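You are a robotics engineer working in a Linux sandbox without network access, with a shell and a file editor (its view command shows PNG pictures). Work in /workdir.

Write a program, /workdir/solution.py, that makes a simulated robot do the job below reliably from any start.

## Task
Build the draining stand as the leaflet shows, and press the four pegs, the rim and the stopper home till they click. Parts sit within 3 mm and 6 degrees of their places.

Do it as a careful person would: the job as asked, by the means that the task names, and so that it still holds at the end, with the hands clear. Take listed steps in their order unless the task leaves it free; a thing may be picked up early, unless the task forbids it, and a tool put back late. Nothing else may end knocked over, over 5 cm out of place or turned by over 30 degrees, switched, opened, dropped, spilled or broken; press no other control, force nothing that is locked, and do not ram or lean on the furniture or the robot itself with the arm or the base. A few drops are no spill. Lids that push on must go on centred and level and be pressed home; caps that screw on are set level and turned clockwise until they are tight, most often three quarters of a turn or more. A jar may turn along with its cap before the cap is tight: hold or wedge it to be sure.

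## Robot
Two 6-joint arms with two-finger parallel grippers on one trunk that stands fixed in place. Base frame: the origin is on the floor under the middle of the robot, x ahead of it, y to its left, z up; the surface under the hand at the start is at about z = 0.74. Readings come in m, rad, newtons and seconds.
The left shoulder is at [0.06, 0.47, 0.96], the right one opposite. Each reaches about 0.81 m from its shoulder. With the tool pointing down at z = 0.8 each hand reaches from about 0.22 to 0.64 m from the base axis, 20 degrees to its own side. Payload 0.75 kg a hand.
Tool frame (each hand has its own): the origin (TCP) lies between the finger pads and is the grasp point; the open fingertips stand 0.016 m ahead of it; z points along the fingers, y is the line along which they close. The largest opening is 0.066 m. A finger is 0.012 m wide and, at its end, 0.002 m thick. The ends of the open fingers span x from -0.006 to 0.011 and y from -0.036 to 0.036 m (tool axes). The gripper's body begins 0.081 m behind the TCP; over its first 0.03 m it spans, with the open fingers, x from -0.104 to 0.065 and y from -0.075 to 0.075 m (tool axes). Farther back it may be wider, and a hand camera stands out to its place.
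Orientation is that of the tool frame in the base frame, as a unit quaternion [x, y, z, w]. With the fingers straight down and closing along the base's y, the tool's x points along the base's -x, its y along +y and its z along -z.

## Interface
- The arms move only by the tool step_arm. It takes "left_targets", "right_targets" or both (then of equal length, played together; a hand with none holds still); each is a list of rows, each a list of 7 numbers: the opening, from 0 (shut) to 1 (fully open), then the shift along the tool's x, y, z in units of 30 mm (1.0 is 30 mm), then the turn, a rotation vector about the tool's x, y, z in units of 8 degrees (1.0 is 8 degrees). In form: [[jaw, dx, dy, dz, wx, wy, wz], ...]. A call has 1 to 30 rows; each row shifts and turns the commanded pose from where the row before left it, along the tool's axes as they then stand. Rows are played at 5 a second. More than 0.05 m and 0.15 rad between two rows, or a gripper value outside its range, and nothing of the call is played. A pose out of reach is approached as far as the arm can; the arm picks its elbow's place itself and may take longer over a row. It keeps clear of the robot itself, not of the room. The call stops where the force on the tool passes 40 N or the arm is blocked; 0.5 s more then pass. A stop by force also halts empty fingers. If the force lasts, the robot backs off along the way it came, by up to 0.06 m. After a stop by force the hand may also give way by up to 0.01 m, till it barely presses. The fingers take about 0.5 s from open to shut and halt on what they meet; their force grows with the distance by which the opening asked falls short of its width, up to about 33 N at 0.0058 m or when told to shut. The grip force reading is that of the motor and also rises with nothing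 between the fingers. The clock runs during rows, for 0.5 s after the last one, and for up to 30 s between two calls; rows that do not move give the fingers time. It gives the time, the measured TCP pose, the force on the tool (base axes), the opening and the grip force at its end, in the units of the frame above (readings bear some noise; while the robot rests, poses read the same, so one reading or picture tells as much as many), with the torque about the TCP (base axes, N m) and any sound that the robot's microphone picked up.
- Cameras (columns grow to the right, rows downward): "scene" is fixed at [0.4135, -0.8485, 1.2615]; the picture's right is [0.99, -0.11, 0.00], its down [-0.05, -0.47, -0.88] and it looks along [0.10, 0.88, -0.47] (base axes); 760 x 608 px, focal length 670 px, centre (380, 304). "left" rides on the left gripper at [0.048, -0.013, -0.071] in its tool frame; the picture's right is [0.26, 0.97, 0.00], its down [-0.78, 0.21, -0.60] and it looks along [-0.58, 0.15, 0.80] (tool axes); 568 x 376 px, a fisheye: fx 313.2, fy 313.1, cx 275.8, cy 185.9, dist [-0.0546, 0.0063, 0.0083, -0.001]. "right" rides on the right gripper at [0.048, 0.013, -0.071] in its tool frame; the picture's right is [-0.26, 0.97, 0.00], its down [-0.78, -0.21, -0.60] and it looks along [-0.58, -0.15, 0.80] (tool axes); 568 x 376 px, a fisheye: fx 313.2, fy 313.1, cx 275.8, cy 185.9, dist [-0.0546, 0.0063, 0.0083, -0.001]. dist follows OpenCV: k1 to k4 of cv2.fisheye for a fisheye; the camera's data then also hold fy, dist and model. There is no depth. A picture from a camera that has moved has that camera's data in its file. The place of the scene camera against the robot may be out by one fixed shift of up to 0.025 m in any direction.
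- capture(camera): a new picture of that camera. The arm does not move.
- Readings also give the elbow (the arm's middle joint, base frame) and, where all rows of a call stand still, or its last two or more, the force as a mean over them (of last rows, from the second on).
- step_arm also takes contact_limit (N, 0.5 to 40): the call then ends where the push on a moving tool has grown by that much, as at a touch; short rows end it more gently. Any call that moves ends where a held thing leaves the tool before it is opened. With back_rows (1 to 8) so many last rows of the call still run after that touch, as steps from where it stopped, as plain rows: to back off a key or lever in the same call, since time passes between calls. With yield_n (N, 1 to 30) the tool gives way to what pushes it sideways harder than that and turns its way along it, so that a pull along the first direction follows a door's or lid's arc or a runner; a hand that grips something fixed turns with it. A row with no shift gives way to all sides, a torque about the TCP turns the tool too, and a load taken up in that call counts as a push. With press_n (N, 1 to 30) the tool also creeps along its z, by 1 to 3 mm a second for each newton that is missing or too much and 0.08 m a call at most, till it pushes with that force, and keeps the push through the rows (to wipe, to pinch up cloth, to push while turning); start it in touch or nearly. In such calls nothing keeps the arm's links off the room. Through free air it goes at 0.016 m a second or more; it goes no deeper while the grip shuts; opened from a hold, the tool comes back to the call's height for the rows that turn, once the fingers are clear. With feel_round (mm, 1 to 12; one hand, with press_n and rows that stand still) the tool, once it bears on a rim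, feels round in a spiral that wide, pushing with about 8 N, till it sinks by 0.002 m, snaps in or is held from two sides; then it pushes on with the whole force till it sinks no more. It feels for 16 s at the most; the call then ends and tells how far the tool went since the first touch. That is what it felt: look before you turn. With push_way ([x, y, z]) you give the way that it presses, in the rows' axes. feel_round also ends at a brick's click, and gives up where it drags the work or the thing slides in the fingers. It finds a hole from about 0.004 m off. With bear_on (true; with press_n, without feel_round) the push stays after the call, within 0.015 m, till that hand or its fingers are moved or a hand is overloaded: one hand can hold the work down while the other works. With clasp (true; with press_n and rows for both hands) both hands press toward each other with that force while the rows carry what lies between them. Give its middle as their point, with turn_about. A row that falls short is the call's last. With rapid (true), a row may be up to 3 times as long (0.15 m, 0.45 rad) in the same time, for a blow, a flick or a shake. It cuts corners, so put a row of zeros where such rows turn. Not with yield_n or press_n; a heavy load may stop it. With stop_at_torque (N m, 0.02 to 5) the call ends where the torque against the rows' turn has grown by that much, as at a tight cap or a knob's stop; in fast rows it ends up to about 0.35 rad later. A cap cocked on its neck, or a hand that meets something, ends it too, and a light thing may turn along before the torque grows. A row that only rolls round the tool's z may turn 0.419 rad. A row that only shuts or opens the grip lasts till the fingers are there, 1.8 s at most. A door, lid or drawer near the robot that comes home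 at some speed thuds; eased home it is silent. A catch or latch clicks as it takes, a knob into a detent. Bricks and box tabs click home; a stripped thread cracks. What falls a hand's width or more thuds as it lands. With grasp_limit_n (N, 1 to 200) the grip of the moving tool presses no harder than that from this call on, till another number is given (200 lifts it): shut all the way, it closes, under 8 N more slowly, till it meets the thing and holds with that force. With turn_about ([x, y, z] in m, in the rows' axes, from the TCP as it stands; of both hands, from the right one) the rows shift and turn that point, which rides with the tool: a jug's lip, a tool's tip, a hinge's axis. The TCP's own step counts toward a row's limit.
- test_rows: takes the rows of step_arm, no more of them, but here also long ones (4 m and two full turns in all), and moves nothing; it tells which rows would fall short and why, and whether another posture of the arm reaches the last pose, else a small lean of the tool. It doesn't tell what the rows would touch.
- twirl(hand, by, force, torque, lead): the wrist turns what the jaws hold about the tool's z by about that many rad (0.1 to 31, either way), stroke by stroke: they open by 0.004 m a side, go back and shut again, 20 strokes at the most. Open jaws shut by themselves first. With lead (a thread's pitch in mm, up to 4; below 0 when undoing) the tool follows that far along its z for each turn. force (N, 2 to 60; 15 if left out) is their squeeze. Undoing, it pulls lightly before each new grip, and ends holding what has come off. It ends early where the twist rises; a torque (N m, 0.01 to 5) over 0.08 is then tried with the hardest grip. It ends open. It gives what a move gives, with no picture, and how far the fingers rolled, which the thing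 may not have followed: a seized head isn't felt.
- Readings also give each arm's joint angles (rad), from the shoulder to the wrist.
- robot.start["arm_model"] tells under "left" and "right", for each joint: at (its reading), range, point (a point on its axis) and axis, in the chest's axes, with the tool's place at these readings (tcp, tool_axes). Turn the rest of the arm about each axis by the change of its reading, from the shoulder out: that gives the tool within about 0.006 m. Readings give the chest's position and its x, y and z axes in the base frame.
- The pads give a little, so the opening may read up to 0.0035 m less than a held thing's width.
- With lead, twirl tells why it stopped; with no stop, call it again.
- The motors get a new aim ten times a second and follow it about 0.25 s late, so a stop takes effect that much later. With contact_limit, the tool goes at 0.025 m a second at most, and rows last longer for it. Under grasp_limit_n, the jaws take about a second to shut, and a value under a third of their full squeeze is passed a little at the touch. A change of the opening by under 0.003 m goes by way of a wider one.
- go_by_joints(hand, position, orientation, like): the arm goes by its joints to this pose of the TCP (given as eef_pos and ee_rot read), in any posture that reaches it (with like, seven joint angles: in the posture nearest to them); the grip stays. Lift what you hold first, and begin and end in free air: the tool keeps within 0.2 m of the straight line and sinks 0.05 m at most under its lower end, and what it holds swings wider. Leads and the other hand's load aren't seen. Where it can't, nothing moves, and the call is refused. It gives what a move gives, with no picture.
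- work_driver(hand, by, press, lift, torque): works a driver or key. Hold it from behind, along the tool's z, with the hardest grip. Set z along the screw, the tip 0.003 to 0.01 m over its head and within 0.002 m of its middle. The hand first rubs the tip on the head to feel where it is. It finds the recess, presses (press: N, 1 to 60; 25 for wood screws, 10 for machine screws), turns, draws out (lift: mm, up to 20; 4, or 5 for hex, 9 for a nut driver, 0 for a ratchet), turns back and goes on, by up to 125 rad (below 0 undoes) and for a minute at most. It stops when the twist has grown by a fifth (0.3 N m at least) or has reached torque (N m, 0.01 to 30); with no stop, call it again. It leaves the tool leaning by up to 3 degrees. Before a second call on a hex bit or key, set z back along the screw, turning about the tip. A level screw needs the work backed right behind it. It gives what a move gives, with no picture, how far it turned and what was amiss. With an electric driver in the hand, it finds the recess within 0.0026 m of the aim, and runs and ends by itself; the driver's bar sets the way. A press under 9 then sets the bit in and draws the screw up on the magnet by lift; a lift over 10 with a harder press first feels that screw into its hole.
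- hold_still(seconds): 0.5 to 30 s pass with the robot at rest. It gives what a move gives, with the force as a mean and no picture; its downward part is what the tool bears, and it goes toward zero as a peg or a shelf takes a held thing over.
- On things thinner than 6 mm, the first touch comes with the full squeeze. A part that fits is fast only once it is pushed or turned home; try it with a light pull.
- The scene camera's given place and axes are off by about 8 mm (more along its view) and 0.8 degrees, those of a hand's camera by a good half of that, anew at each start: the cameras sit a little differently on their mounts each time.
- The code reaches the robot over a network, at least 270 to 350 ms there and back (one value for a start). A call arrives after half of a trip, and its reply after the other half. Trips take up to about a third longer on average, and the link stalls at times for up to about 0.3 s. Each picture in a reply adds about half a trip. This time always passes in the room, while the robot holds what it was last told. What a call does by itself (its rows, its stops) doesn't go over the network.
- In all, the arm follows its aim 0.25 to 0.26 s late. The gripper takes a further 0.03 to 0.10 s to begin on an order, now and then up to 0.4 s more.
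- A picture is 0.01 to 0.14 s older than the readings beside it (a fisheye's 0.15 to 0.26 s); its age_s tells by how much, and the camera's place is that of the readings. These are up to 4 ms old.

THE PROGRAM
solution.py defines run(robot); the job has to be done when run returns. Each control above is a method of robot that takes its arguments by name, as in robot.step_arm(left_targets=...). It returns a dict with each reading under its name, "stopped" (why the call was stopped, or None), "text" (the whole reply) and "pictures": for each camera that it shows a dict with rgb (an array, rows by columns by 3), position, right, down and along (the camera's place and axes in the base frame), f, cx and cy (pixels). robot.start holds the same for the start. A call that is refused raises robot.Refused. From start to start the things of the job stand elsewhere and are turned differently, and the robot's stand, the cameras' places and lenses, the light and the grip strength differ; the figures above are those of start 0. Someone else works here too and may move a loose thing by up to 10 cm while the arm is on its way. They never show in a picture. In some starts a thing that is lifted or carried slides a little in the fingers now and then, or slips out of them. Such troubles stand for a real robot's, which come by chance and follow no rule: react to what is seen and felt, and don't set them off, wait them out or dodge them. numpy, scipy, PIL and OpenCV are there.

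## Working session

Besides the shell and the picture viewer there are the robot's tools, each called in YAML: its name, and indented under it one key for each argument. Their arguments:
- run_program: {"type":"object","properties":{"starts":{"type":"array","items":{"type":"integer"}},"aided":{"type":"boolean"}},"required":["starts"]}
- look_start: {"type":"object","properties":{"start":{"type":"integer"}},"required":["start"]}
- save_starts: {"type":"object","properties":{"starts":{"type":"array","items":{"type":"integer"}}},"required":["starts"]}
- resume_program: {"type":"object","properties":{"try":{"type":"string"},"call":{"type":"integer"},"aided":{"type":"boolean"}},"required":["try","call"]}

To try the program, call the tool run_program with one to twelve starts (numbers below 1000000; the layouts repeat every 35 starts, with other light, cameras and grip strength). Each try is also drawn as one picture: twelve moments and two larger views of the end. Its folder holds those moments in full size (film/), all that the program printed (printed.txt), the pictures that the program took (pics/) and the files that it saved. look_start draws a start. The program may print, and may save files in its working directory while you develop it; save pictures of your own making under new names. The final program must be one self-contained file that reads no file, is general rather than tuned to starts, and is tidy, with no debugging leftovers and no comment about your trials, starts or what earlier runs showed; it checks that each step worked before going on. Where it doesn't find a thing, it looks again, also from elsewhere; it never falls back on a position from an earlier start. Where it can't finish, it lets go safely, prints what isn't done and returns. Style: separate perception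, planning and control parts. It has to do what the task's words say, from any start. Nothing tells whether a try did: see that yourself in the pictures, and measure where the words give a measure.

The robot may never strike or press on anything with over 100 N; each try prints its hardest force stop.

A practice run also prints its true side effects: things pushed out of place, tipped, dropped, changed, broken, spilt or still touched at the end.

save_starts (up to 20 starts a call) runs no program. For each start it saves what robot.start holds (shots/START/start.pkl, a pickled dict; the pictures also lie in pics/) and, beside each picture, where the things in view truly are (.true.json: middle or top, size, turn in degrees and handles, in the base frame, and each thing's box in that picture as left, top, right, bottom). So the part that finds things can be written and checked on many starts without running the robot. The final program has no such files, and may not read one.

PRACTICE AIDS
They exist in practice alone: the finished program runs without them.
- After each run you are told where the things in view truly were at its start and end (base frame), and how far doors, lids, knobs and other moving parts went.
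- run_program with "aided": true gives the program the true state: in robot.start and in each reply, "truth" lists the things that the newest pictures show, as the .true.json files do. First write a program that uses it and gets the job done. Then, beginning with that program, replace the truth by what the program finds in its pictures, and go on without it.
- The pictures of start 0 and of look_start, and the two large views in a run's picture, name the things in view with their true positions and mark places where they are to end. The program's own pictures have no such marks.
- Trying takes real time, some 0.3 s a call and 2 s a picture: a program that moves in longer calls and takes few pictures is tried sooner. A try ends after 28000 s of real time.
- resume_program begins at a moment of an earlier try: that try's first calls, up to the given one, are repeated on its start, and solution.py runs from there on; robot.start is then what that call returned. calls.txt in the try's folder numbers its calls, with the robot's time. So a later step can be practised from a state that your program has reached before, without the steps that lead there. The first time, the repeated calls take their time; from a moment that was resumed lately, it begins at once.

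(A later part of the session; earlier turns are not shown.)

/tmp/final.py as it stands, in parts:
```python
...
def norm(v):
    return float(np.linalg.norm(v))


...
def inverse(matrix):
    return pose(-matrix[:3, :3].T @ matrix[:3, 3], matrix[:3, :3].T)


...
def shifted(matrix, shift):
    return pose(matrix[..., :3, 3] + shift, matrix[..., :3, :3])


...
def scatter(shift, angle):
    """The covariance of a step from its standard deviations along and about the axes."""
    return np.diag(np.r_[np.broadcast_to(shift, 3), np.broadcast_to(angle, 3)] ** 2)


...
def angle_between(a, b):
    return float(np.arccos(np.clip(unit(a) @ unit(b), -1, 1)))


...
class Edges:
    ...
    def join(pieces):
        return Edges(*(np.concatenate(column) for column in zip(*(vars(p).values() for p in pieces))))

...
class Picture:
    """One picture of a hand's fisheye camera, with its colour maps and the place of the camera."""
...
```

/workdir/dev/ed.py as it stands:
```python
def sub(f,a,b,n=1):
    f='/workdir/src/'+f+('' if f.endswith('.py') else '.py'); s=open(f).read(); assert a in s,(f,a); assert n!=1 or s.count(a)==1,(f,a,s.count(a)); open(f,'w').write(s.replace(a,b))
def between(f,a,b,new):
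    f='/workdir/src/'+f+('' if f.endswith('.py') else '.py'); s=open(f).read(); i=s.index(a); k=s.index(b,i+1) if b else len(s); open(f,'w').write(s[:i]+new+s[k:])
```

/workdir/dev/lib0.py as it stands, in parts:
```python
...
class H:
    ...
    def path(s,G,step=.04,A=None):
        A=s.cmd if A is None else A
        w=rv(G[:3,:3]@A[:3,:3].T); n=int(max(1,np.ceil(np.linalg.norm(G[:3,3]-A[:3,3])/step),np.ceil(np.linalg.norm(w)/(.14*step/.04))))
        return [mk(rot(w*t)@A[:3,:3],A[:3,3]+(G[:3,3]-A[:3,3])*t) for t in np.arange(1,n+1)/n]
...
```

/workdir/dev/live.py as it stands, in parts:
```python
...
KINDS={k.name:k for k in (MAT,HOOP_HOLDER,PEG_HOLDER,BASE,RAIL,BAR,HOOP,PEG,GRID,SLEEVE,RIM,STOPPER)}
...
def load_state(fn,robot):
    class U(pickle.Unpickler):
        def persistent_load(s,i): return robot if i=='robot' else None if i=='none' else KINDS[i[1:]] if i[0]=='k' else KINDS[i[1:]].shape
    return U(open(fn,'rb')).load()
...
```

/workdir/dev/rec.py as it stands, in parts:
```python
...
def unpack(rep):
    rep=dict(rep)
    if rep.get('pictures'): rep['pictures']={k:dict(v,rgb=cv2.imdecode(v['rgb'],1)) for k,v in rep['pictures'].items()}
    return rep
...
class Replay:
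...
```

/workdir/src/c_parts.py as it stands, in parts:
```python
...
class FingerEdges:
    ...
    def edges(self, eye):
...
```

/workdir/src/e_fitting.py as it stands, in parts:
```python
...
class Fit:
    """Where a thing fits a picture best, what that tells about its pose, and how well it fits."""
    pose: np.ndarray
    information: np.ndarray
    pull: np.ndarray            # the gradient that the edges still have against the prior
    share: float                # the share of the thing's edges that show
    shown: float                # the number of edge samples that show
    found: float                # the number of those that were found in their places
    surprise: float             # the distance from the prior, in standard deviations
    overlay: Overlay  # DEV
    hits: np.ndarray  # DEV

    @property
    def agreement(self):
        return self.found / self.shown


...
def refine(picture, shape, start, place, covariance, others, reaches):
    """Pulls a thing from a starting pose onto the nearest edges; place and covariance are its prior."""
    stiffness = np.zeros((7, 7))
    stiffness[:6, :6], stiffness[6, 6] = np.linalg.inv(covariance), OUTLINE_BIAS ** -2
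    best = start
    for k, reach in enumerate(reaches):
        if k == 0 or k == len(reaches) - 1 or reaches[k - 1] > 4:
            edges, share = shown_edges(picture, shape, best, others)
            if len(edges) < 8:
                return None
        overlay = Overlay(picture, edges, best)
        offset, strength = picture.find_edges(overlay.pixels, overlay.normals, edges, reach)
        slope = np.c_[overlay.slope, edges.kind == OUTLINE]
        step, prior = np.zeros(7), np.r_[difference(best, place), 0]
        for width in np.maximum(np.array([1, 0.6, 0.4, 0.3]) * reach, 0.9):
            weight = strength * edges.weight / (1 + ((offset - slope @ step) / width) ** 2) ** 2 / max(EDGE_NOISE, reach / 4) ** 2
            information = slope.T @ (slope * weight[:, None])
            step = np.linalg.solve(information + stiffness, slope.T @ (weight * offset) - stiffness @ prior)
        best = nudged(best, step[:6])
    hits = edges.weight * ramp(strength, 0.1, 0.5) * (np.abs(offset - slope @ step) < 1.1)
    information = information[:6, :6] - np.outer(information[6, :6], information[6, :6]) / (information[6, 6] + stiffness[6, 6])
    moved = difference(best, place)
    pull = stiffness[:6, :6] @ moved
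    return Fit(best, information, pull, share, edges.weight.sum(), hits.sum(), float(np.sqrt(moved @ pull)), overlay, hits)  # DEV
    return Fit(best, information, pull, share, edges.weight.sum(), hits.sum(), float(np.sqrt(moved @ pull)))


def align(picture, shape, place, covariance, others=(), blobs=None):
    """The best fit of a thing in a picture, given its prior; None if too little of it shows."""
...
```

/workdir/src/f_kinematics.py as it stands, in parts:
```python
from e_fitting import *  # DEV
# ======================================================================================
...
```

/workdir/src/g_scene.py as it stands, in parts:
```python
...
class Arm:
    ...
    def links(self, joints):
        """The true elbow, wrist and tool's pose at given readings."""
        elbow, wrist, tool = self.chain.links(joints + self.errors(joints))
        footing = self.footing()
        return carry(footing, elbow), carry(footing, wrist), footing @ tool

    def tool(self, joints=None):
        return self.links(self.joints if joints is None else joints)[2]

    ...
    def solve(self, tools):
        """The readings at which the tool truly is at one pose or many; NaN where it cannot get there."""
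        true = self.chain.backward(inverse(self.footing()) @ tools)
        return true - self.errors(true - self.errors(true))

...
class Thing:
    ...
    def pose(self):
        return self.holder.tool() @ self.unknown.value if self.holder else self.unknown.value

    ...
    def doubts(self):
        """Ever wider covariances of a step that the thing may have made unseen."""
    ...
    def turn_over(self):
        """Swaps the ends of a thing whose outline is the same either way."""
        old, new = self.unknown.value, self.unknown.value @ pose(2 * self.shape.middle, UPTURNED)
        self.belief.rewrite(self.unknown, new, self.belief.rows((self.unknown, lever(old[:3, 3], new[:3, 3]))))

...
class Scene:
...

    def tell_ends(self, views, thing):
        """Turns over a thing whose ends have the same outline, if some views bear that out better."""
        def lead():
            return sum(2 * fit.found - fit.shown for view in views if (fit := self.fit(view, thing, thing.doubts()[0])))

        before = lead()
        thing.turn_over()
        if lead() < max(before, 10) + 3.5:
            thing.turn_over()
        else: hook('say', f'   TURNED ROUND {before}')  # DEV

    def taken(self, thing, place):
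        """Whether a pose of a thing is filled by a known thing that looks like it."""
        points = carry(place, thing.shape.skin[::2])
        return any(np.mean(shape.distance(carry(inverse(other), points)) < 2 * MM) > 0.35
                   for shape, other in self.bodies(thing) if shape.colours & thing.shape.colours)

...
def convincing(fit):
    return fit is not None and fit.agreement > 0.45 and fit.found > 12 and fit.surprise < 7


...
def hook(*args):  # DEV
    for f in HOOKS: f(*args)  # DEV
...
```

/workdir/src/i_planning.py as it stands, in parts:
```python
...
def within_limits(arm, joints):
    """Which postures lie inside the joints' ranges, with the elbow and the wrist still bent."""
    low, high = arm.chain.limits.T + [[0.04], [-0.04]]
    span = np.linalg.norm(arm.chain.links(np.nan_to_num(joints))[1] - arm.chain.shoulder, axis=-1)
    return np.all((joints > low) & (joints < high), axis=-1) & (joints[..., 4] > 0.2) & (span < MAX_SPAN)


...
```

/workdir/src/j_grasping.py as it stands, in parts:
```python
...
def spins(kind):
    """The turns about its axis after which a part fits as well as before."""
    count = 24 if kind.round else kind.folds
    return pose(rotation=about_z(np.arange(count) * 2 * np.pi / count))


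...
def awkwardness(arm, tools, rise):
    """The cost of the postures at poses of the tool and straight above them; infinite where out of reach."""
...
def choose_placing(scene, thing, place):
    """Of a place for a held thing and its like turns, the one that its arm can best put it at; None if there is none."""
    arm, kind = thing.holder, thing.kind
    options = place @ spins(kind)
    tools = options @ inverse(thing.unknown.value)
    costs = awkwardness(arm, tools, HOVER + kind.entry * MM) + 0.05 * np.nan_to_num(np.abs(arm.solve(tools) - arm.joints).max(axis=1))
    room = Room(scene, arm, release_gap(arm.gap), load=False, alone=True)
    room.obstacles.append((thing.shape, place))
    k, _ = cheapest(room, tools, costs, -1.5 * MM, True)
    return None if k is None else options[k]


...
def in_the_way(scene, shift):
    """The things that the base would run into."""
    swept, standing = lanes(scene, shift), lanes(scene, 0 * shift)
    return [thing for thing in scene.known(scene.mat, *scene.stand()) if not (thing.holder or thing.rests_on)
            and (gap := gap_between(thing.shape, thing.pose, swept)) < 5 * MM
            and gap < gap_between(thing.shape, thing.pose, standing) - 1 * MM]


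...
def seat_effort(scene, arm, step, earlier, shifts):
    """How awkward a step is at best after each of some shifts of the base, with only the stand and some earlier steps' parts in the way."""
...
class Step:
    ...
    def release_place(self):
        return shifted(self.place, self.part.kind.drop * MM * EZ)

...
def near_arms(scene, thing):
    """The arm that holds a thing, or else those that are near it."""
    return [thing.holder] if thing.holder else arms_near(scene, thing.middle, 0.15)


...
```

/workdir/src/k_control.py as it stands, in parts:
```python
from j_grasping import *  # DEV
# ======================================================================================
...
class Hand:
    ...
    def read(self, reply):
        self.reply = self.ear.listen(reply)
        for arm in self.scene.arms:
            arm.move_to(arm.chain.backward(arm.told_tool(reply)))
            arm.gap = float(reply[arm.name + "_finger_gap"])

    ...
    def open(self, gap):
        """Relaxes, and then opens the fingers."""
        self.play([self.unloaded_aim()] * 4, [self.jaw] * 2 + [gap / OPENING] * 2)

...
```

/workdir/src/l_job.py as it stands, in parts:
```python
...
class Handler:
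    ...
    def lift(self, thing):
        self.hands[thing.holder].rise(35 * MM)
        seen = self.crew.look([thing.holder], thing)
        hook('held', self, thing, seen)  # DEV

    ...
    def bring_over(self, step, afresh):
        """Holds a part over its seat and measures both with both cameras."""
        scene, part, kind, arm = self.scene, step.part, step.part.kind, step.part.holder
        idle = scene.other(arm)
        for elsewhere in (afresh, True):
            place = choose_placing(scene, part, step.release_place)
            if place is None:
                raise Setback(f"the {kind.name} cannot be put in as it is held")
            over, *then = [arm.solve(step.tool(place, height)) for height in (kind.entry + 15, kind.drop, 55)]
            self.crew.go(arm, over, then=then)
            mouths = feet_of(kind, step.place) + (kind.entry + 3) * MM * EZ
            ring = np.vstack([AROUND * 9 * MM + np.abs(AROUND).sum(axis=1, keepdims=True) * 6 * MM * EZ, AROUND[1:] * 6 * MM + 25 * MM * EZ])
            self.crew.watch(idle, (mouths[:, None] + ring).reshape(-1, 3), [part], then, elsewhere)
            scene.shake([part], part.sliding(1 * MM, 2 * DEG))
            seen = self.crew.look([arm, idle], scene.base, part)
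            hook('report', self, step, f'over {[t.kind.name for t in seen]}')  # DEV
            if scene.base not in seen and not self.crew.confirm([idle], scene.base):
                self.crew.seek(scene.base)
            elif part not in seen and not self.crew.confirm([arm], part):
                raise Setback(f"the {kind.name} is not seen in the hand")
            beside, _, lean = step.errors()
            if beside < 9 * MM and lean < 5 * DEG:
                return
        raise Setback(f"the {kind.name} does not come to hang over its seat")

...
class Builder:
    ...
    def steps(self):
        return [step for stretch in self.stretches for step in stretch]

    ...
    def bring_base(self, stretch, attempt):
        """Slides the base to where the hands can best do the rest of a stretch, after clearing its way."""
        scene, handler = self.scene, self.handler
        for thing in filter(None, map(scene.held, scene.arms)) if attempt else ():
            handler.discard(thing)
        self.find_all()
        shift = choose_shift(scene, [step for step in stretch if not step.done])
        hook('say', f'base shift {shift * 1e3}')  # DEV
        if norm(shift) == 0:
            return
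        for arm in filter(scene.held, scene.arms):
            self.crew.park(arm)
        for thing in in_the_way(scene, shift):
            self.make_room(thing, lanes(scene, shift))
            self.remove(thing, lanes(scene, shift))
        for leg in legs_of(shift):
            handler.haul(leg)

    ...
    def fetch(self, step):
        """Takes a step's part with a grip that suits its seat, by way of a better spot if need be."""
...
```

View /workdir/v/s.png

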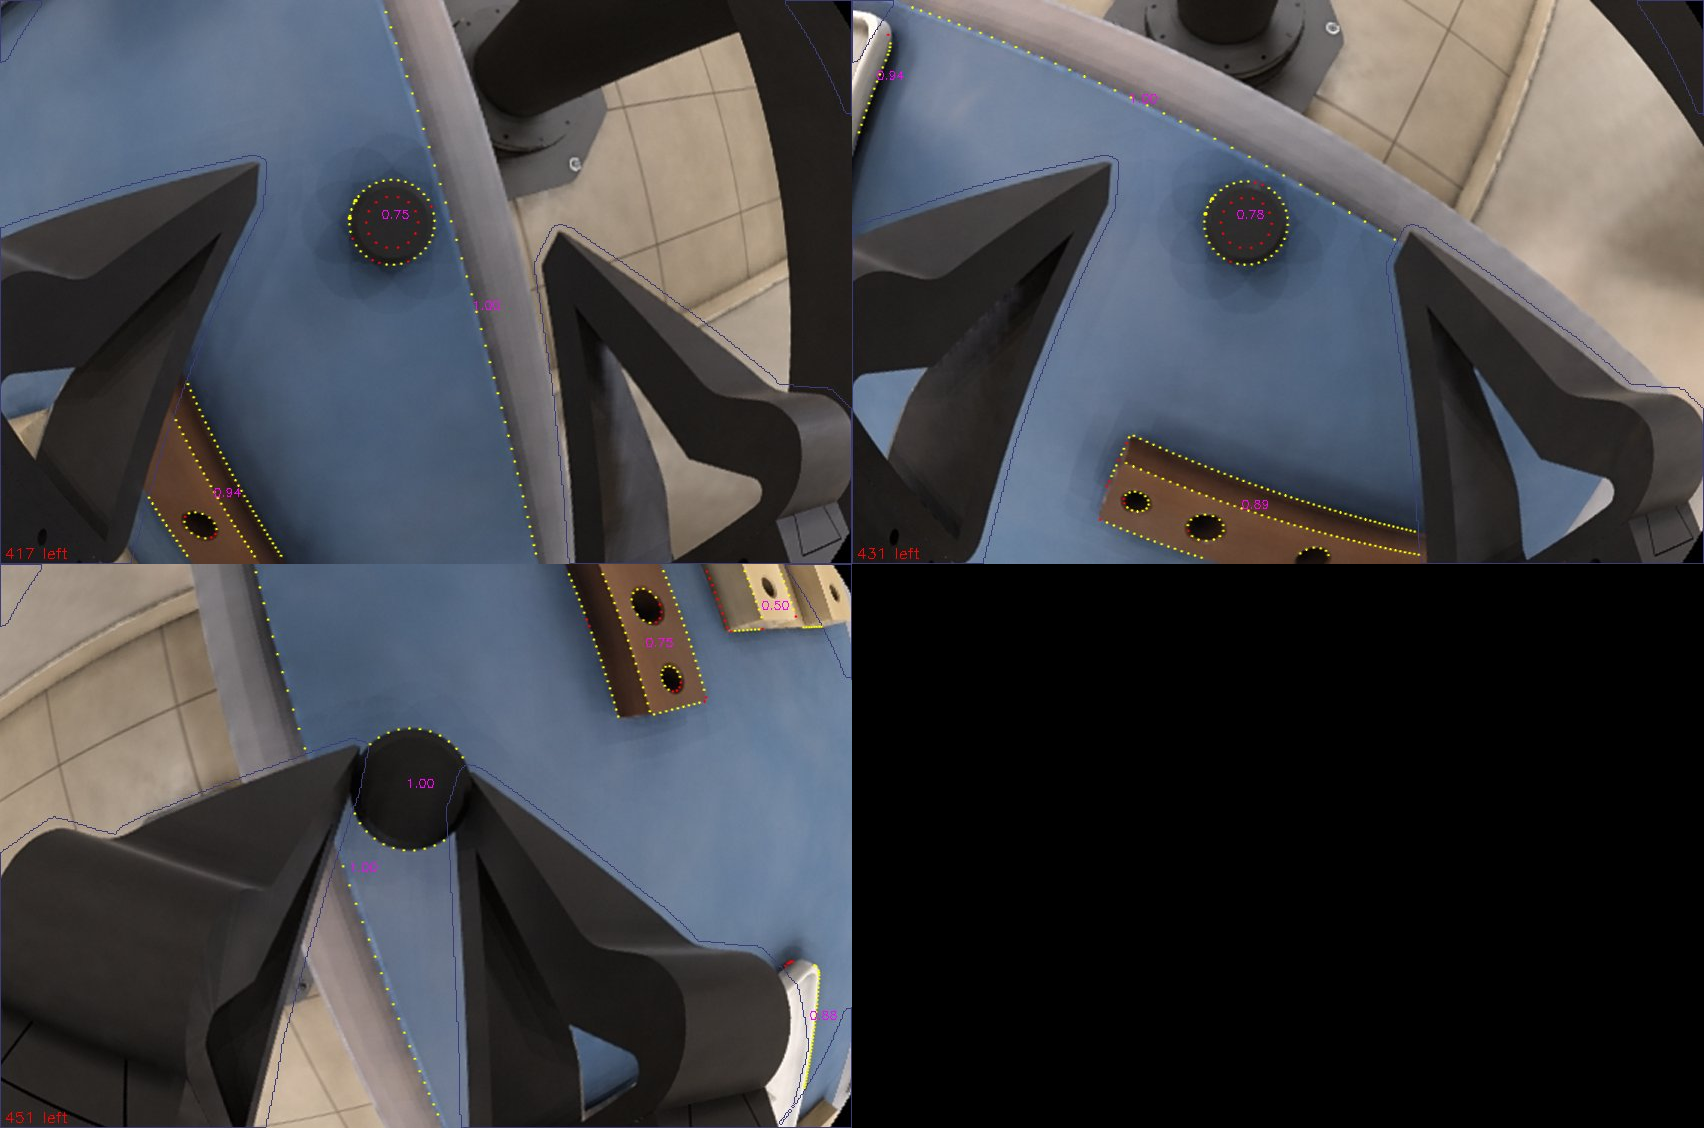

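```bash
cd /workdir/dev; cat rec.py; cat t12.py; sed -n 1,150p ../src/b_shapes.py; sed -n 60,147p ../src/d_camera.py
```

```text
import pickle,cv2,numpy as np,os
class Rec:
    """wraps the robot, logs every reply (pictures as png bytes)"""
    def __init__(s,robot,name='log.pkl'):
        s.r=robot; s.Refused=robot.Refused; s.start=robot.start; s.f=open(name,'wb'); s.n=0; s.last=[]; s.put('start',{},robot.start)
    def put(s,name,kw,rep):
        rep=dict(rep)
        if rep.get('pictures'): rep['pictures']={k:dict(v,rgb=cv2.imencode('.png',np.asarray(v['rgb']),[cv2.IMWRITE_PNG_COMPRESSION,1])[1]) for k,v in rep['pictures'].items()}
        pickle.dump((name,kw,rep),s.f); s.f.flush()
    def __getattr__(s,name):
        if name.startswith('__'): raise AttributeError(name)
        def call(**kw):
            s.n+=1; s.last=s.last[-1:]+[kw.get('camera')]
            try: rep=getattr(s.r,name)(**kw)
            except s.Refused as e: pickle.dump((name,kw,{'refused':str(e)}),s.f); raise
            s.put(name,kw,rep); return rep
        return call
def read(path):
    f=open(path,'rb'); out=[]
    while True:
        try: out.append(pickle.load(f))
        except EOFError: return out
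def unpack(rep):
    rep=dict(rep)
    if rep.get('pictures'): rep['pictures']={k:dict(v,rgb=cv2.imdecode(v['rgb'],1)) for k,v in rep['pictures'].items()}
    return rep
class End(BaseException): pass
class Replay:
    class Refused(Exception): pass
    def __init__(s,path,upto=None):
        s.log=read(path); s.start=unpack(s.log[0][2]); s.n=0; s.last=[]; s.upto=upto or len(s.log)-1
    def __getattr__(s,name):
        if name.startswith('__'): raise AttributeError(name)
        def call(**kw):
            if s.n>=s.upto: raise End()
            s.n+=1; s.last=s.last[-1:]+[kw.get('camera')]; nm,k,rep=s.log[s.n]
            if nm!=name: print('replay diverged at',s.n,nm,name); raise End()
            if 'refused' in rep: raise s.Refused(rep['refused'])
            return unpack(rep)
        return call
"""t12.py RUN ...: the first round of the inspection on the logged views"""
from cp import *
import re
for run in sys.argv[1:]:
    d=f'/workdir/runs/{run}'; txt=open(d+'/say.txt').read(); n=int(re.search(r'^(\d+)    inspect',txt,re.M).group(1))
    cp=max(int(f[-8:-4]) for f in glob.glob(d+'/cp*.pkl') if int(f[-8:-4])<n-3); B=load_cp(run,cp); S=B.scene; log=rec.read(d+'/log.pkl')
    O=[o for o in rec.read(d+'/obs.pkl') if o['n']<=n]; prev=O[-3]
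    for t,e in zip(S.things,prev['things']): t.found=e[1]; t.unknown.value=e[2]; t.holder=None; t.rests_on=S.base if e[4] or t.kind is PEG else None
    for t in S.things: S.belief.loosen(t.unknown,scatter(.3*MM,.2*DEG),0)
    r=next(log[k][2] for k in range(n,0,-1) if log[k][0]=='step_arm')
    for a in S.arms: a.move_to(a.chain.backward(a.told_tool(r))); a.gap=OPENING
    V=[S.view(a,rec.unpack(log[k][2])['pictures'][a.name]) for a,k in zip(S.arms,(n-1,n))]; S.observe(V,S.base)
    print(run[4:],' '.join(st.part.kind.name[:4].replace(' ','b')+''.join('+' if shows_home(S,v,st) else '-' for v in V) for st in B.steps()),flush=True)
from a_geometry import *  # DEV
# ======================================================================================
# Shapes: the edges that a thing shows to a camera, and the room that it takes up.
# Their constructors take millimetres.
# ======================================================================================

GREEN, WOOD, BROWN, WHITE, BLACK, BLUE, STEEL = range(7)

# An outline parts a colour from any other, a crease a bright face from a darker one,
# a spot is the crease round one of the sleeve's perforations, and a seam is any change of shade.
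OUTLINE, CREASE, SPOT, SEAM = range(4)


@dataclass
class Edges:
    """Samples of edges: place, tangent and the way to the side that has the colour (or is brighter)."""
    point: np.ndarray
    tangent: np.ndarray
    inward: np.ndarray
    colour: np.ndarray
    kind: np.ndarray
    weight: np.ndarray

    @staticmethod
    def of(point, tangent, inward, colour, kind, weight=1.0):
        n = len(point)
        return Edges(point, np.broadcast_to(tangent, (n, 3)), np.broadcast_to(inward, (n, 3)),
                     np.full(n, colour), np.full(n, kind), np.full(n, weight))

    @staticmethod
    def join(pieces):
        return Edges(*(np.concatenate(column) for column in zip(*(vars(p).values() for p in pieces))))

    def __getitem__(self, chosen):
        return Edges(*(column[chosen] for column in vars(self).values()))

    def __len__(self):
        return len(self.point)


def circle(count, x=0, y=0):
    """A round plan for a sweep: points and their outward normals."""
    angle = (np.arange(count) + 0.5) * 2 * np.pi / count
    return np.tile([x * MM, y * MM, 0.0], (count, 1)), np.c_[np.cos(angle), np.sin(angle), np.zeros(count)]


def rectangle(half_x, half_y, spacing, radius=0.0, x=0, y=0):
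    """A plan for a sweep: points round a rectangle with rounded corners and their outward normals."""
    points, normals = [], []
    for quarter in range(4):
        spin = turn(EZ * quarter * np.pi / 2)
        a, b = (half_x, half_y) if quarter % 2 == 0 else (half_y, half_x)
        count = max(5, int(2 * (b - radius) / spacing))
        side = [(a, t, 0) for t in ((np.arange(count) + 0.5) / count * 2 - 1) * (b - radius)]
        out = [EX] * count
        steps = int(np.ceil(2 * radius / spacing))
        for angle in (np.arange(steps) + 0.5) / max(steps, 1) * np.pi / 2:
            out.append((np.cos(angle), np.sin(angle), 0))
            side.append((a - radius + radius * out[-1][0], b - radius + radius * out[-1][1], 0))
        points.append(np.array(side) @ spin.T)
        normals.append(np.array(out) @ spin.T)
    return (np.vstack(points) + (x, y, 0)) * MM, np.vstack(normals)


class Sweep:
    """A profile of (outward offset, height) corners, counter-clockwise, swept round a plan.

    Corners named in creases show even between two faces, the flatter one being the brighter.
    The outline is of the given kind and weight.
    """

    def __init__(self, plan, profile, colour, creases=None, outline=(OUTLINE, 1.0)):
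        self.centre, self.outward = plan
        self.profile = np.array(profile, float) * MM
        self.colour, self.creases, self.outline = colour, creases or {}, outline
        self.tangent = np.cross(EZ, self.outward)
        self.rings = self.centre + self.profile[:, 0, None, None] * self.outward + self.profile[:, 1, None, None] * EZ
        step = unit(np.diff(self.profile, axis=0))
        self.along = step[:, 0, None, None] * self.outward + step[:, 1, None, None] * EZ
        self.normals = step[:, 1, None, None] * self.outward - step[:, 0, None, None] * EZ
        self.convex = step[:-1, 0] * step[1:, 1] - step[:-1, 1] * step[1:, 0] > 0
        self.brighter_after = np.abs(step[1:, 0]) > np.abs(step[:-1, 0])
        self.round = bool(np.ptp(self.centre, axis=0).max() < 1e-9)

    def edges(self, eye):
        facing = np.sum(unit(eye - self.rings[:-1]) * self.normals, axis=2)
        pieces = []
        for k in np.flatnonzero(self.convex) + 1:
            ring, before, after = self.rings[k], facing[k - 1], facing[k]
            border = (before > 0) != (after > 0)
            if k in self.creases:
                shown = (before > 0.12) & (after > 0.12)
                if not self.outline or self.outline[0] == SEAM:
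                    shown = (after if self.brighter_after[k - 1] else before) > 0.12
                    border &= ~shown
                bright = self.along[k] if self.brighter_after[k - 1] else -self.along[k - 1]
                pieces.append(Edges.of(ring[shown], self.tangent[shown], bright[shown], self.colour, CREASE, self.creases[k]))
            if self.outline:
                inward = -(self.normals[k - 1] + self.normals[k])
                pieces.append(Edges.of(ring[border], self.tangent[border], inward[border], self.colour, *self.outline))
        return pieces + (self.flanks(eye) if self.round and self.outline else [])

    def flanks(self, eye):
        """The straight outlines of the outer walls of a round thing."""
        offset = eye - self.centre[0]
        bearing, distance = np.arctan2(offset[1], offset[0]), max(norm(offset[:2]), 1e-9)
        pieces = []
        for (r0, z0), (r1, z1) in zip(self.profile[:-1], self.profile[1:]):
            if z1 - z0 < 2.5 * MM:
                continue
            cosine = (r0 + (r1 - r0) * (offset[2] - z0) / (z1 - z0)) / distance
            if abs(cosine) > 0.98:
                continue
            count = max(2, int((z1 - z0) / (2 * MM)))
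            t = ((np.arange(count) + 0.5) / count)[:, None]
            for side in (1, -1):
                out = turn(EZ * (bearing + side * np.arccos(cosine)))[:, 0]
                low, high = self.centre[0] + r0 * out + z0 * EZ, self.centre[0] + r1 * out + z1 * EZ
                pieces.append(Edges.of(low + t * (high - low), unit(high - low), -out, self.colour, *self.outline))
        return pieces


class Holes:
    """The mouths of dark holes, given by their middles, their axes and their radii."""

    def __init__(self, centres, axes, radii, colour, kind=CREASE, weight=1.0, count=14):
        centres = np.array(centres, float)
        axes, radii = np.broadcast_to(axes, centres.shape), np.broadcast_to(radii, len(centres))
        outward = np.array([circle(count)[1] @ turn_between(EZ, axis).T for axis in axes])
        self.axis = np.repeat(axes, count, axis=0)
        ring = (centres[:, None] + radii[:, None, None] * outward).reshape(-1, 3) * MM
        outward = outward.reshape(-1, 3)
        self.all = Edges.of(ring, np.cross(self.axis, outward), outward, colour, kind, weight)

    def edges(self, eye):
        return [self.all[np.sum(unit(eye - self.all.point) * self.axis, axis=1) > 0.35]]


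class Wire:
    """A round wire along a line of points."""

    def __init__(self, line, radius, colour):
        self.line, self.radius, self.colour = line * MM, radius * MM, colour
        self.tangent = unit(np.gradient(line, axis=0))

    def edges(self, eye):
        across = np.cross(self.tangent, unit(eye - self.line))
        clear = np.linalg.norm(across, axis=1) > 0.2
        across = unit(across[clear])
        return [Edges.of(self.line[clear] + side * self.radius * across, self.tangent[clear], -side * across,

    def pixels(self, points):
        """Where points, given in the camera's frame, show."""
        off = np.maximum(np.hypot(points[:, 0], points[:, 1]), 1e-12)
        angle = np.arctan2(off, points[:, 2])
        return points[:, :2] * (self.bend(angle) / off)[:, None] * self.focal + self.centre

    def bend(self, angle):
        square = np.minimum(angle, 1.4) ** 2
        k = self.dist
        return angle * (1 + square * (k[0] + square * (k[1] + square * (k[2] + square * k[3]))))

    def project(self, points):
        return self.pixels(carry(inverse(self.pose), np.atleast_2d(points)))

    def sights(self, pixels):
        """The lines of sight of pixels, in the base frame."""
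        flat = (np.atleast_2d(pixels) - self.centre) / self.focal
        off = np.maximum(np.linalg.norm(flat, axis=1), 1e-9)
        table = np.linspace(0, 1.4, 400)
        angle = np.interp(off, self.bend(table), table)
        return np.c_[flat * (np.sin(angle) / off)[:, None], np.cos(angle)] @ self.pose[:3, :3].T

    def on_level(self, pixels, z):
        """Where the lines of sight of pixels meet the level plane at height z."""
        ways = self.sights(pixels)
        return self.pose[:3, 3] + ways * ((z - self.pose[2, 3]) / np.minimum(ways[:, 2], -1e-3))[:, None]

    def block_out(self, hulls):
        """Marks the pixels behind convex pieces, given by their corners, and those outside the lens's circle."""
        mask = np.zeros_like(self.blocked)
        between = np.linspace(0, 1, 8, endpoint=False)[None, :, None]
        for hull in hulls:
            points = carry(inverse(self.pose), hull)
            if points[:, 2].max() > 0.005:
                points[:, 2] = np.maximum(points[:, 2], 0.002)
                order = cv2.convexHull((points[:, :2] / points[:, 2:]).astype(np.float32), returnPoints=False)[:, 0]
                ways = unit(points[order])
                line = (ways[:, None] * (1 - between) + np.roll(ways, -1, axis=0)[:, None] * between).reshape(-1, 3)
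                cv2.fillPoly(mask, [np.rint(self.pixels(line)).astype(np.int32)], 1)
        rows, columns = np.ogrid[:self.height, :self.width]
        mask[np.hypot(columns - self.centre[0], rows - self.centre[1]) > 1.0 * self.focal[0]] = 1
        self.blocked = cv2.dilate(mask, cv2.getStructuringElement(cv2.MORPH_ELLIPSE, (11, 11)))

    def open_at(self, pixels, border=4):
        """Which pixels lie in the picture and not behind the robot."""
        column, row = np.rint(np.clip(pixels, -1, 1e4)).astype(int).T
        inside = (column >= border) & (column < self.width - border) & (row >= border) & (row < self.height - border)
        inside[inside] = self.blocked[row[inside], column[inside]] == 0
        return inside

    def find_edges(self, pixels, normals, edges, reach):
        """Along each normal, the offset (px) of the best edge of the right kind, and its strength."""
        stride = 0.5 if reach <= 6 else 1.0
        side, half = int(2.5 / stride), int(1 / stride)
        offsets = np.arange(-int(reach / stride) - side - 1, int(reach / stride) + side + 2) * stride
        places = pixels[:, None] + offsets[None, :, None] * normals[:, None]
        along = normals[:, None, ::-1] * (1, -1) * np.where(edges.kind == SPOT, 0.3, 1.0)[:, None, None]
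        rgb = sum(sample(self.smooth, places + k * along) for k in (-1, 0, 1)) / 3
        own = np.zeros(places.shape[:2], np.float32)
        for colour in np.unique(edges.colour):
            own[edges.colour == colour] = sample(self.colours[colour], places[edges.colour == colour])

        def at(values, shift):
            return values[:, side + shift:len(offsets) - side + shift]

        fall = at(rgb, -half) - at(rgb, half)
        level = 25 + 0.5 * (at(rgb, -half) + at(rgb, half)).max(axis=2)
        by_colour = ((edges.kind == OUTLINE) & (edges.colour != WHITE) & (edges.colour != BLACK))[:, None]
        dark = ((edges.kind == OUTLINE) & (edges.colour == BLACK))[:, None]
        steep = np.where(by_colour | (edges.kind == SEAM)[:, None], np.linalg.norm(fall, axis=2),
                         np.maximum(fall.mean(axis=2) * np.where(dark, -1.7, 1.7), 0))
        parting = np.maximum(ramp(at(own, -side) - at(own, side), 0.1, 0.6), 0.4 * ramp(steep / level, 0.2, 0.4))
        gate = at(own, -side) * np.where(by_colour, parting, 1)
        peak = (steep[:, 1:-1] >= steep[:, :-2]) & (steep[:, 1:-1] > steep[:, 2:])
        contrast = (steep / level)[:, 1:-1]
        strength = peak * gate[:, 1:-1] * ramp(contrast, 0.04, 0.18)
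        centres = offsets[side + 1:-side - 1]
        best = np.argmax(strength * (0.4 + np.minimum(contrast, 0.8)) / (1 + (centres / reach) ** 2), axis=1)
        rows = np.arange(len(pixels))
        a, b, c = (steep[rows, best + k] for k in range(3))
        found = centres[best] + stride * 0.5 * (a - c) / np.minimum(a - 2 * b + c, -1e-6) * peak[rows, best]
        return found, strength[rows, best] * self.open_at(pixels + found[:, None] * normals, 2)


def sample(image, pixels):
    """The values of an image at a table of pixels."""
    return cv2.remap(image, pixels.astype(np.float32), None, cv2.INTER_LINEAR, borderMode=cv2.BORDER_REPLICATE)
```

```bash
cd /workdir/dev; cat > t13.py <<'EOF'
"""t13.py RUN...: bore evidence of the stopper in logged views, as believed and turned over"""
from live import *
tiles=[]
for d in sorted(sum((glob.glob(f'/workdir/runs/{a}*') for a in sys.argv[1:]),[])):
    if not os.path.exists(d+'/obs.pkl'): continue
    log=rec.read(d+'/log.pkl'); O=rec.read(d+'/obs.pkl'); B=load_state(sorted(glob.glob(d+'/cp*.pkl'))[0],None); line=[]
    say=open(d+'/say.txt').read().splitlines(); calls={int(l.split()[0]) for l in open(d+'/trail.txt') if 'tracked stopper' in l}
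    for o in O:
        t=[t for t in o['things'] if t[0]=='stopper'][0]
        if not t[1] or t[4] or t[5] is None or not (o['n'] in calls or o['n']+1 in calls): continue
        data=rec.unpack(log[o['n']][2])['pictures'].get(o['arm'])
        if data is None: continue
        pic=Picture(data,getattr(B.scene,o['arm']).cast); pic.pose=o['cam']; pic.blocked=np.unpackbits(o['blocked'])[:pic.blocked.size].reshape(pic.blocked.shape)
        others=[(KINDS[x[0]].shape,x[2]) for x in o['things'] if x[1] and x[0]!='stopper']; res=[]
        for P_ in (t[2],t[2]@pose(2*STOPPER.shape.middle,UPTURNED)):
            f=align(pic,STOPPER.shape,P_,scatter(1.0*MM,1.5*DEG),others)
            if f is None: res.append('-'); continue
            c=f.overlay.edges.kind==CREASE
            res.append(f'{f.hits[c].sum():.0f}/{f.overlay.edges.weight[c].sum():.0f}')
        line.append(f"{o['n']}{o['arm'][0]}{'H' if t[3] else ''}T{angle_between(t[2][:3,2],EZ)/DEG:.0f}:{res[0]}|{res[1]}")
    print(d[-8:],' '.join(line),flush=True)
EOF
timeout 570 python t13.py 018 020 | cut -c1-330
```

```text
start104 313rT0:0/0|0/10 318rHT1:0/0|0/10 322rHT0:0/0|0/9 323lHT0:0/0|0/1 329rT1:0/0|0/10 330lT1:0/0|1/10
_start18 284rT0:0/0|0/10 289rHT1:0/0|1/10 293rHT1:0/0|2/10 294lHT1:0/0|0/2 306rT0:0/0|0/10 307lT0:0/0|0/10
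_start19 305rT0:0/0|0/10 310rHT0:0/0|0/10 314rHT0:0/0|0/10 315lHT0:0/0|0/0 323rT1:0/0|0/10 324lT1:0/0|0/10
_start22 302rT180:8/10|0/0 310rT179:10/10|0/0 315rHT5:0/0|0/0 318rHT90:0/0|0/0 323rT90:0/0|0/0 326rT90:0/0|0/0 331rHT90:0/0|0/0 337rHT0:0/0|0/0 338lHT0:0/0|0/1 346rT0:0/0|0/10 347lT0:0/0|0/4
_start23 338rT0:0/0|0/10 343rHT0:0/0|0/10 346rHT1:0/0|1/10 347lHT1:0/0|0/1 354rT1:0/0|0/10 355lT1:0/0|0/10
_start25 287rT0:0/0|0/10 292rHT1:0/0|0/10 298rHT1:0/0|0/10 299lHT1:0/0|0/0 307rT1:0/0|0/10 308lT1:0/0|0/10
_start26 298rT0:0/0|0/10 303rHT0:0/0|0/9 305rHT2:0/0|0/9 306lHT2:0/0|0/3 313rT0:0/0|0/10 314lT0:0/0|0/10
_start27 314rT0:0/0|0/10 319rHT0:0/0|0/9 321rHT1:0/0|0/9 322lHT1:0/0|0/4 330rT0:0/0|0/10 331lT0:0/0|0/10
_start30 278rT0:0/0|0/10 283rHT1:0/0|0/9 287rHT0:0/0|0/9 288lHT0:0/0|0/0 296rT1:0/0|0/10 297lT1:0/0|0/10
_start31 259rT0:0/0|0/10 265rHT0:0/0|0/10 269rHT1:0/0|1/10 270lHT1:0/0|0/4 278rT1:0/0|0/10 279lT1:0/0|0/10
_start32 291rT0:0/0|0/10 296rHT0:0/0|0/10 300rHT2:0/0|0/10 301lHT2:0/0|0/4 308rT1:0/0|0/10 309lT1:0/0|0/10
_start82 397rT0:0/0|0/10 404rHT0:0/0|0/9 408rHT1:0/0|0/9 409lHT1:0/0|0/0 416rT0:0/0|0/10 417lT0:0/0|0/10
start105 293rT0:0/0|0/10 298rHT0:0/0|0/10 303rHT2:0/0|2/10 304lHT2:0/0|0/4 312rT1:0/0|0/10 313lT1:0/0|0/10
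start107 407rT0:0/0|0/10 412rHT1:0/0|0/10 416rHT1:0/0|0/10 417lHT1:0/0|0/0 423rT0:0/0|0/10 424lT0:0/0|0/10
start110 284rT0:0/0|0/10 289rHT1:0/0|0/10 293rHT1:0/0|0/10 294lHT1:0/0|0/0 300rT1:0/0|0/10 301lT1:0/0|0/10
start111 262rT0:0/0|0/10 267rHT0:0/0|0/9 272rHT1:0/0|1/9 273lHT1:0/0|0/4 286rT1:0/0|0/10 287lT1:0/0|0/10
start112 296rT90:9/10|0/0 304rT90:10/10|0/0 309rHT91:9/10|0/0 312rHT90:10/10|0/0 317rT90:6/10|0/0 319rT90:0/0|0/0 324rHT91:0/0|0/0 328rHT1:0/0|0/0 329lHT1:0/0|1/10 337rT0:0/0|0/10 338lT0:0/0|0/10
start114 285rT0:0/0|0/10 290rHT1:0/0|0/9 293rHT1:0/0|0/9 294lHT1:0/0|0/0 301rT1:0/0|0/10 302lT1:0/0|0/10
start115 258rT0:0/0|0/10 263rHT0:0/0|0/10 266rHT1:0/0|1/10 267lHT1:0/0|0/3 275rT0:0/0|0/10 276lT0:0/0|0/10
start118 282rT0:0/0|0/10 287rHT1:0/0|0/9 290rHT1:0/0|0/9 291lHT1:0/0|0/0 299rT1:0/0|0/10 300lT1:0/0|0/10
start119 281rT0:0/0|0/10 286rHT0:0/0|0/10 289rHT0:0/0|0/9 290lHT0:0/0|1/4 301rT0:0/0|0/10 302lT0:0/0|1/10
start120 
start125 256rT0:0/0|0/10 256rT0:0/0|0/10 256rT0:0/0|0/10 256rT0:0/0|0/10 256rT0:0/0|0/10 299rT0:0/0|0/10 304rHT1:0/0|0/10 309rHT1:0/0|0/10 310lHT1:0/0|0/4 318rT0:0/0|0/10 319lT0:0/0|0/10
start134 51rT0:0/0|0/10 56rHT1:0/0|0/10 58rHT0:0/0|0/10 63rT0:0/0|0/10 307rT0:0/0|0/10 312rHT1:0/0|0/4 315rHT0:0/0|0/4 320rT0:0/0|2/10 417lT180:0/10|0/0 431lT180:0/10|0/0 446lT0:0/0|0/10 451lHT0:0/0|0/10 456lHT1:0/0|0/10 457rHT1:0/0|1/8 463lT0:0/0|0/10 464rT0:0/0|0/10
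```

```bash
cd /workdir/dev; cat > q.py <<'EOF'
from ed import *
sub('e_fitting','''    surprise: float             # the distance from the prior, in standard deviations
''','''    surprise: float             # the distance from the prior, in standard deviations
    creases: float              # above zero where its holes and creases are borne out, below where they are missing
''')
sub('e_fitting','''    return Fit(best, information, pull, share, edges.weight.sum(), hits.sum(), float(np.sqrt(moved @ pull)), overlay, hits)  # DEV
    return Fit(best, information, pull, share, edges.weight.sum(), hits.sum(), float(np.sqrt(moved @ pull)))
''','''    creases = np.sum((hits - 0.4 * edges.weight)[edges.kind == CREASE])
    return Fit(best, information, pull, share, edges.weight.sum(), hits.sum(), float(np.sqrt(moved @ pull)), creases, overlay, hits)  # DEV
    return Fit(best, information, pull, share, edges.weight.sum(), hits.sum(), float(np.sqrt(moved @ pull)), creases)
''')
between('g_scene','    def tell_ends(','    def taken(','''    def tell_ends(self, views, thing):
        """Turns over a thing with a bore in one end, if some views show that bore at the other end or miss it at this one."""
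        def bore():
            return sum(fit.creases for view in views if convincing(fit := self.fit(view, thing, thing.doubts()[0])))

        before = bore()
        thing.turn_over()
        if bore() < before + 1.9:
            thing.turn_over()
        else: hook('say', f'   TURNED ROUND {before}')  # DEV

''')
EOF
python q.py; cat rp.py; cat cp.py; cat > q.py <<'EOF'
from live import *
import cp
d='/workdir/runs/020_start134'
R=rec.Replay(d+'/log.pkl',189); R.n=182
B=load_state(d+'/cp0182.pkl',R); S=B.scene
step=next(st for st in B.steps() if not st.done)
B.fetch(step); 
part=step.part; arm=part.holder
def show():
    options=step.release_place@spins(part.kind); tools=options@inverse(part.unknown.value)
    for h in (0,HOVER+part.kind.entry*MM):
        q=arm.solve(shifted(tools,h*EZ)); print(h,q, np.linalg.norm(arm.chain.links(np.nan_to_num(q))[1]-arm.chain.shoulder,axis=-1),within_limits(arm,q))
    print(awkwardness(arm,tools,HOVER+part.kind.entry*MM), choose_placing(S,part,step.release_place) is not None)
np.set_printoptions(precision=4)
show(); B.handler.lift(part); show()
EOF
python q.py
```

```text
"""rp.py RUN:CP:UPTO ...: replays logged replies from a checkpoint with the present code"""
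from live import *
import jobs,shutil
for a in sys.argv[1:]:
    run,cp,upto=a.split(':'); d=glob.glob(f'/workdir/runs/{run}*')[0]; R=rec.Replay(d+'/log.pkl',int(upto)); R.n=int(cp); out=f'/tmp/rp_{run}_{cp}'; shutil.rmtree(out,ignore_errors=True); os.makedirs(out)
    txt=open(d+'/say.txt').read(); first=re.search(rf'^{cp} == checkpoint (.*) real',txt,re.M).group(1) if (re:=__import__('re')) else 0
    def job(B):
        todo=[s for s in B.steps() if not s.done]; k=next(i for i,s in enumerate(todo) if s.part.kind.name==first)
        for s in todo[k:]: hook('checkpoint',B,s.part); B.persist(B.mount,s,attempts=9)
    go(R,resume=f'{d}/cp{int(cp):04d}.pkl',job=job,out=out,save=False); print('#',a); print(open(out+'/say.txt').read())
from live import *
def load_cp(run,n=None):
    d=glob.glob(f'/workdir/runs/{run}*')[0]; f=sorted(glob.glob(d+'/cp*.pkl'))[-1] if n is None else f'{d}/cp{n:04d}.pkl'
    return load_state(f,None)
0 [[ 0.966      nan     nan     nan     nan     nan]
 [ 1.0572  0.9749  0.7473 -0.2393  1.0839  1.2441]] [0.603 0.583] [False  True]
0.0625 [[ 0.9666     nan     nan     nan     nan     nan]
 [ 1.058   0.9495  0.5875 -0.2189  1.265   1.2001]] [0.603  0.5943] [False  True]
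[   inf 0.9017] True
0 [[ 0.9603     nan     nan     nan     nan     nan]
 [ 1.0629  1.0104  0.6712 -0.2474  1.1578  1.2448]] [0.603  0.5889] [False  True]
0.0625 [[ 0.9608     nan     nan     nan     nan     nan]
 [ 1.0636  1.0077  0.4677 -0.2286  1.3589  1.1959]] [0.603  0.6003] [False False]
[inf inf] False
```

```bash
cd /workdir/dev; cat > q2.py <<'EOF'
from ed import *
sub('j_grasping','''    costs = awkwardness(arm, tools, HOVER + kind.entry * MM) + 0.05 * np.nan_to_num''','''    costs = awkwardness(arm, tools, 35 * MM) + 0.05 * np.nan_to_num''')
sub('l_job','''            over, *then = [arm.solve(step.tool(place, height)) for height in (kind.entry + 15, kind.drop, 55)]''','''            over, *then = [arm.solve(step.tool(place, height)) for height in (kind.entry + 15, kind.drop, kind.drop + HOVER / MM)]''')
EOF
python q2.py; python q.py | tail -3; grep -n "entry=" ../src/c_parts.py | cut -c1-220; cat t7.py; cat par.sh; ls /tmp/S_009* | wc -l
```

```text
0.0625 [[ 0.9608     nan     nan     nan     nan     nan]
 [ 1.0636  1.0077  0.4677 -0.2286  1.3589  1.1959]] [0.603  0.6003] [False False]
[inf inf] True
180:GRID = Kind("grid", grid_shape(), GREEN, 0, holds=(Hold((0, 0, 4.8), 49, 2.5), Hold((0, 0, 7.3), 49, 2.5, 0.3)), entry=14, drop=11.5)
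184:STOPPER = Kind("stopper", stopper_shape(), BLACK, 0, (UPRIGHT, ON_SIDE, UPTURNED), (Hold((0, 0, 12), 24, 4),), entry=14, clicks=True)
"""plans a whole build offline from a stored scene, with things teleported"""
from live import *
class FakeHandler:
    def __init__(s,S,out): s.S,s.out=S,out
    def put_aside(s,t,g,pl): s.out.append(f'<{t.kind.name[:5]} {g.arm.name[0]}{g.cost:.1f} to {pl[0,3]*1e3:.0f},{pl[1,3]*1e3:.0f}>'); t.expect(pl,scatter(1e-4,1e-4))
    def take(s,t,g): s.out.append(f'{t.kind.name[:3]} {g.arm.name[0]}{g.cost:.1f}')
    def haul(s,leg):
        S=s.S; g=haul_grasp(S,leg); s.out.append(f'[{leg[0]*1e3:.0f},{leg[1]*1e3:.0f} '+(f'{g.arm.name[0]}{g.cost:.1f}]' if g else 'NONE]')); S.shake(S.stand(),0*np.eye(6),pose(leg))
def plan_all(S,name):
    B=Builder.__new__(Builder); B.scene=S; B.stretches=leaflet(S); t0=time.time(); out=[]; B.handler=FakeHandler(S,out)
    for a in S.arms: a.joints=a.solve(pose((0.27, 0.46 * a.side, 1.02), DOWNWARD))
    for stretch in B.stretches:
        try: B.bring_base(stretch,0)
        except Setback as e: out.append(f'FAIL({e})')
        for st in stretch:
            try: B.fetch(st)
            except Setback as e: out.append(f'FAIL({st.part.kind.name})')
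            st.part.expect(st.place,scatter(1e-4,1e-4)); st.part.rests_on=S.base
    print(name[4:],f'{time.time()-t0:.0f}s',' '.join(out),flush=True)
if __name__=='__main__':
  for s in sys.argv[1:]: plan_all(load_state(f'/tmp/S_{s}.pkl',None),s)
# par.sh script args...: runs a script on two halves of the arguments
s=$1; shift; export OMP_NUM_THREADS=1 OPENBLAS_NUM_THREADS=1
A=$(printf '%s\n' "$@" | awk 'NR%2==0'); B=$(printf '%s\n' "$@" | awk 'NR%2==1')
python $s $A > /tmp/a.txt 2>&1 & python $s $B > /tmp/b.txt 2>&1; wait; cat /tmp/a.txt /tmp/b.txt | cut -c1-${W:-250}
12
```

```bash
cd /workdir/dev; cat > q2.py <<'EOF'
from ed import *
sub('l_job','kind.drop, kind.drop + HOVER / MM)]','kind.drop, kind.drop + 35)]')
EOF
python q2.py; cat > t14.py <<'EOF'
from live import *
for run in sys.argv[1:]:
    d='/workdir/runs/'+run; B=load_state(sorted(glob.glob(d+'/cp*.pkl'))[0],None); scene=B.scene; steps=B.stretches[0]
    slack = (inverse(scene.mat.pose) @ scene.base.pose)[0, 3] - BASE.shape.high[1] + MAT.shape.high[0] - 6 * MM
    shifts=np.array([(-x,0,0) for x in (0,.5*slack,slack)])
    e=np.array([np.min([seat_effort(scene, arm, step, steps[:number], shifts) for arm in near_arms(scene, step.part)], axis=0) for number, step in enumerate(steps)])
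    say=open(d+'/say.txt').read(); i=say.find('checkpoint grid')
    print(run,f'slack {slack*1e3:.0f}','max',e.max(axis=0),'first hoop',e[2],'way',[len(in_the_way(scene,s)) for s in shifts],say.split('base shift')[1].split('\n')[0],'pecks',say[:i].count('pecked')-8,flush=True)
EOF
bash par.sh t14.py $(cd ../runs; ls -d 018* 020*)
```

```text
018_start18 slack 99 max [0.48 0.1  0.02] first hoop [0.24 0.1  0.02] way [0, 1, 2]  [-0.  0.  0.] pecks 1
018_start22 slack 98 max [2.71 0.58 0.43] first hoop [0.95 0.58 0.43] way [0, 1, 1]  [-97.77   0.     0.  ] pecks 1
018_start25 slack 98 max [6.   0.66 0.45] first hoop [1.05 0.66 0.45] way [0, 0, 1]  [-48.82   0.     0.  ] pecks 2
018_start27 slack 99 max [6.   2.22 0.59] first hoop [1.67 0.99 0.59] way [0, 0, 1]  [-98.98   0.     0.  ] pecks 6
018_start31 slack 98 max [0.12 0.03 0.  ] first hoop [0.12 0.03 0.  ] way [0, 0, 1]  [-0.  0.  0.] pecks 0
018_start82 slack 99 max [6.   0.59 0.43] first hoop [0.98 0.59 0.43] way [0, 1, 2]  [-49.47   0.     0.  ] pecks 1
020_start107 slack 99 max [2.62 0.57 0.43] first hoop [0.95 0.57 0.43] way [0, 1, 2]  [-49.64   0.     0.  ] pecks 19
020_start111 slack 99 max [0.11 0.03 0.  ] first hoop [0.11 0.03 0.  ] way [0, 1, 2]  [-0.  0.  0.] pecks 0
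020_start114 slack 99 max [6.   0.63 0.44] first hoop [1.04 0.63 0.44] way [0, 1, 2]  [-49.57   0.     0.  ] pecks 2
020_start118 slack 99 max [1.54 0.5  0.28] first hoop [0.74 0.5  0.28] way [0, 1, 1]  [-98.92   0.     0.  ] pecks 0
020_start120 slack 99 max [6.   0.59 0.12] first hoop [0.59 0.31 0.12] way [0, 1, 1]  [-99.38   0.     0.  ] pecks 1
020_start134 slack 114 max [6.   1.4  0.85] first hoop [6.   1.4  0.85] way [0, 1, 2]  [-114.18    0.      0.  ] pecks 7
018_start104 slack 98 max [6.   0.64 0.44] first hoop [1.03 0.64 0.44] way [0, 1, 1]  [-97.67   0.     0.  ] pecks 3
018_start19 slack 99 max [6.   6.   0.59] first hoop [1.66 0.98 0.59] way [0, 1, 1]  [-99.25   0.     0.  ] pecks 2
018_start23 slack 98 max [1.02 0.41 0.22] first hoop [0.64 0.41 0.22] way [0, 1, 2]  [-0.  0.  0.] pecks 11
018_start26 slack 99 max [6.   0.59 0.43] first hoop [0.99 0.59 0.43] way [0, 1, 2]  [-49.6   0.    0. ] pecks 3
018_start30 slack 98 max [2.79 0.61 0.44] first hoop [1.01 0.61 0.44] way [0, 1, 1]  [-97.55   0.     0.  ] pecks 1
018_start32 slack 98 max [2.75 0.6  0.44] first hoop [0.99 0.6  0.44] way [0, 1, 1]  [-97.82   0.     0.  ] pecks 1
020_start105 slack 99 max [1.67 0.39 0.18] first hoop [0.61 0.39 0.18] way [0, 0, 1]  [-49.66   0.     0.  ] pecks 1
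020_start110 slack 98 max [2.77 0.6  0.43] first hoop [1.01 0.6  0.43] way [0, 1, 2]  [-49.01   0.     0.  ] pecks 0
020_start112 slack 99 max [6.   6.   0.64] first hoop [1.73 1.04 0.64] way [0, 0, 2]  [-98.96   0.     0.  ] pecks 1
020_start115 slack 99 max [0.13 0.03 0.  ] first hoop [0.13 0.03 0.  ] way [0, 1, 1]  [-0.  0.  0.] pecks 0
020_start119 slack 98 max [2.19 0.52 0.28] first hoop [0.75 0.52 0.28] way [0, 1, 1]  [-97.82   0.     0.  ] pecks 0
020_start125 slack 99 max [1.6  0.39 0.17] first hoop [0.6  0.39 0.17] way [0, 2, 2]  [-98.84   0.     0.  ] pecks 0
```

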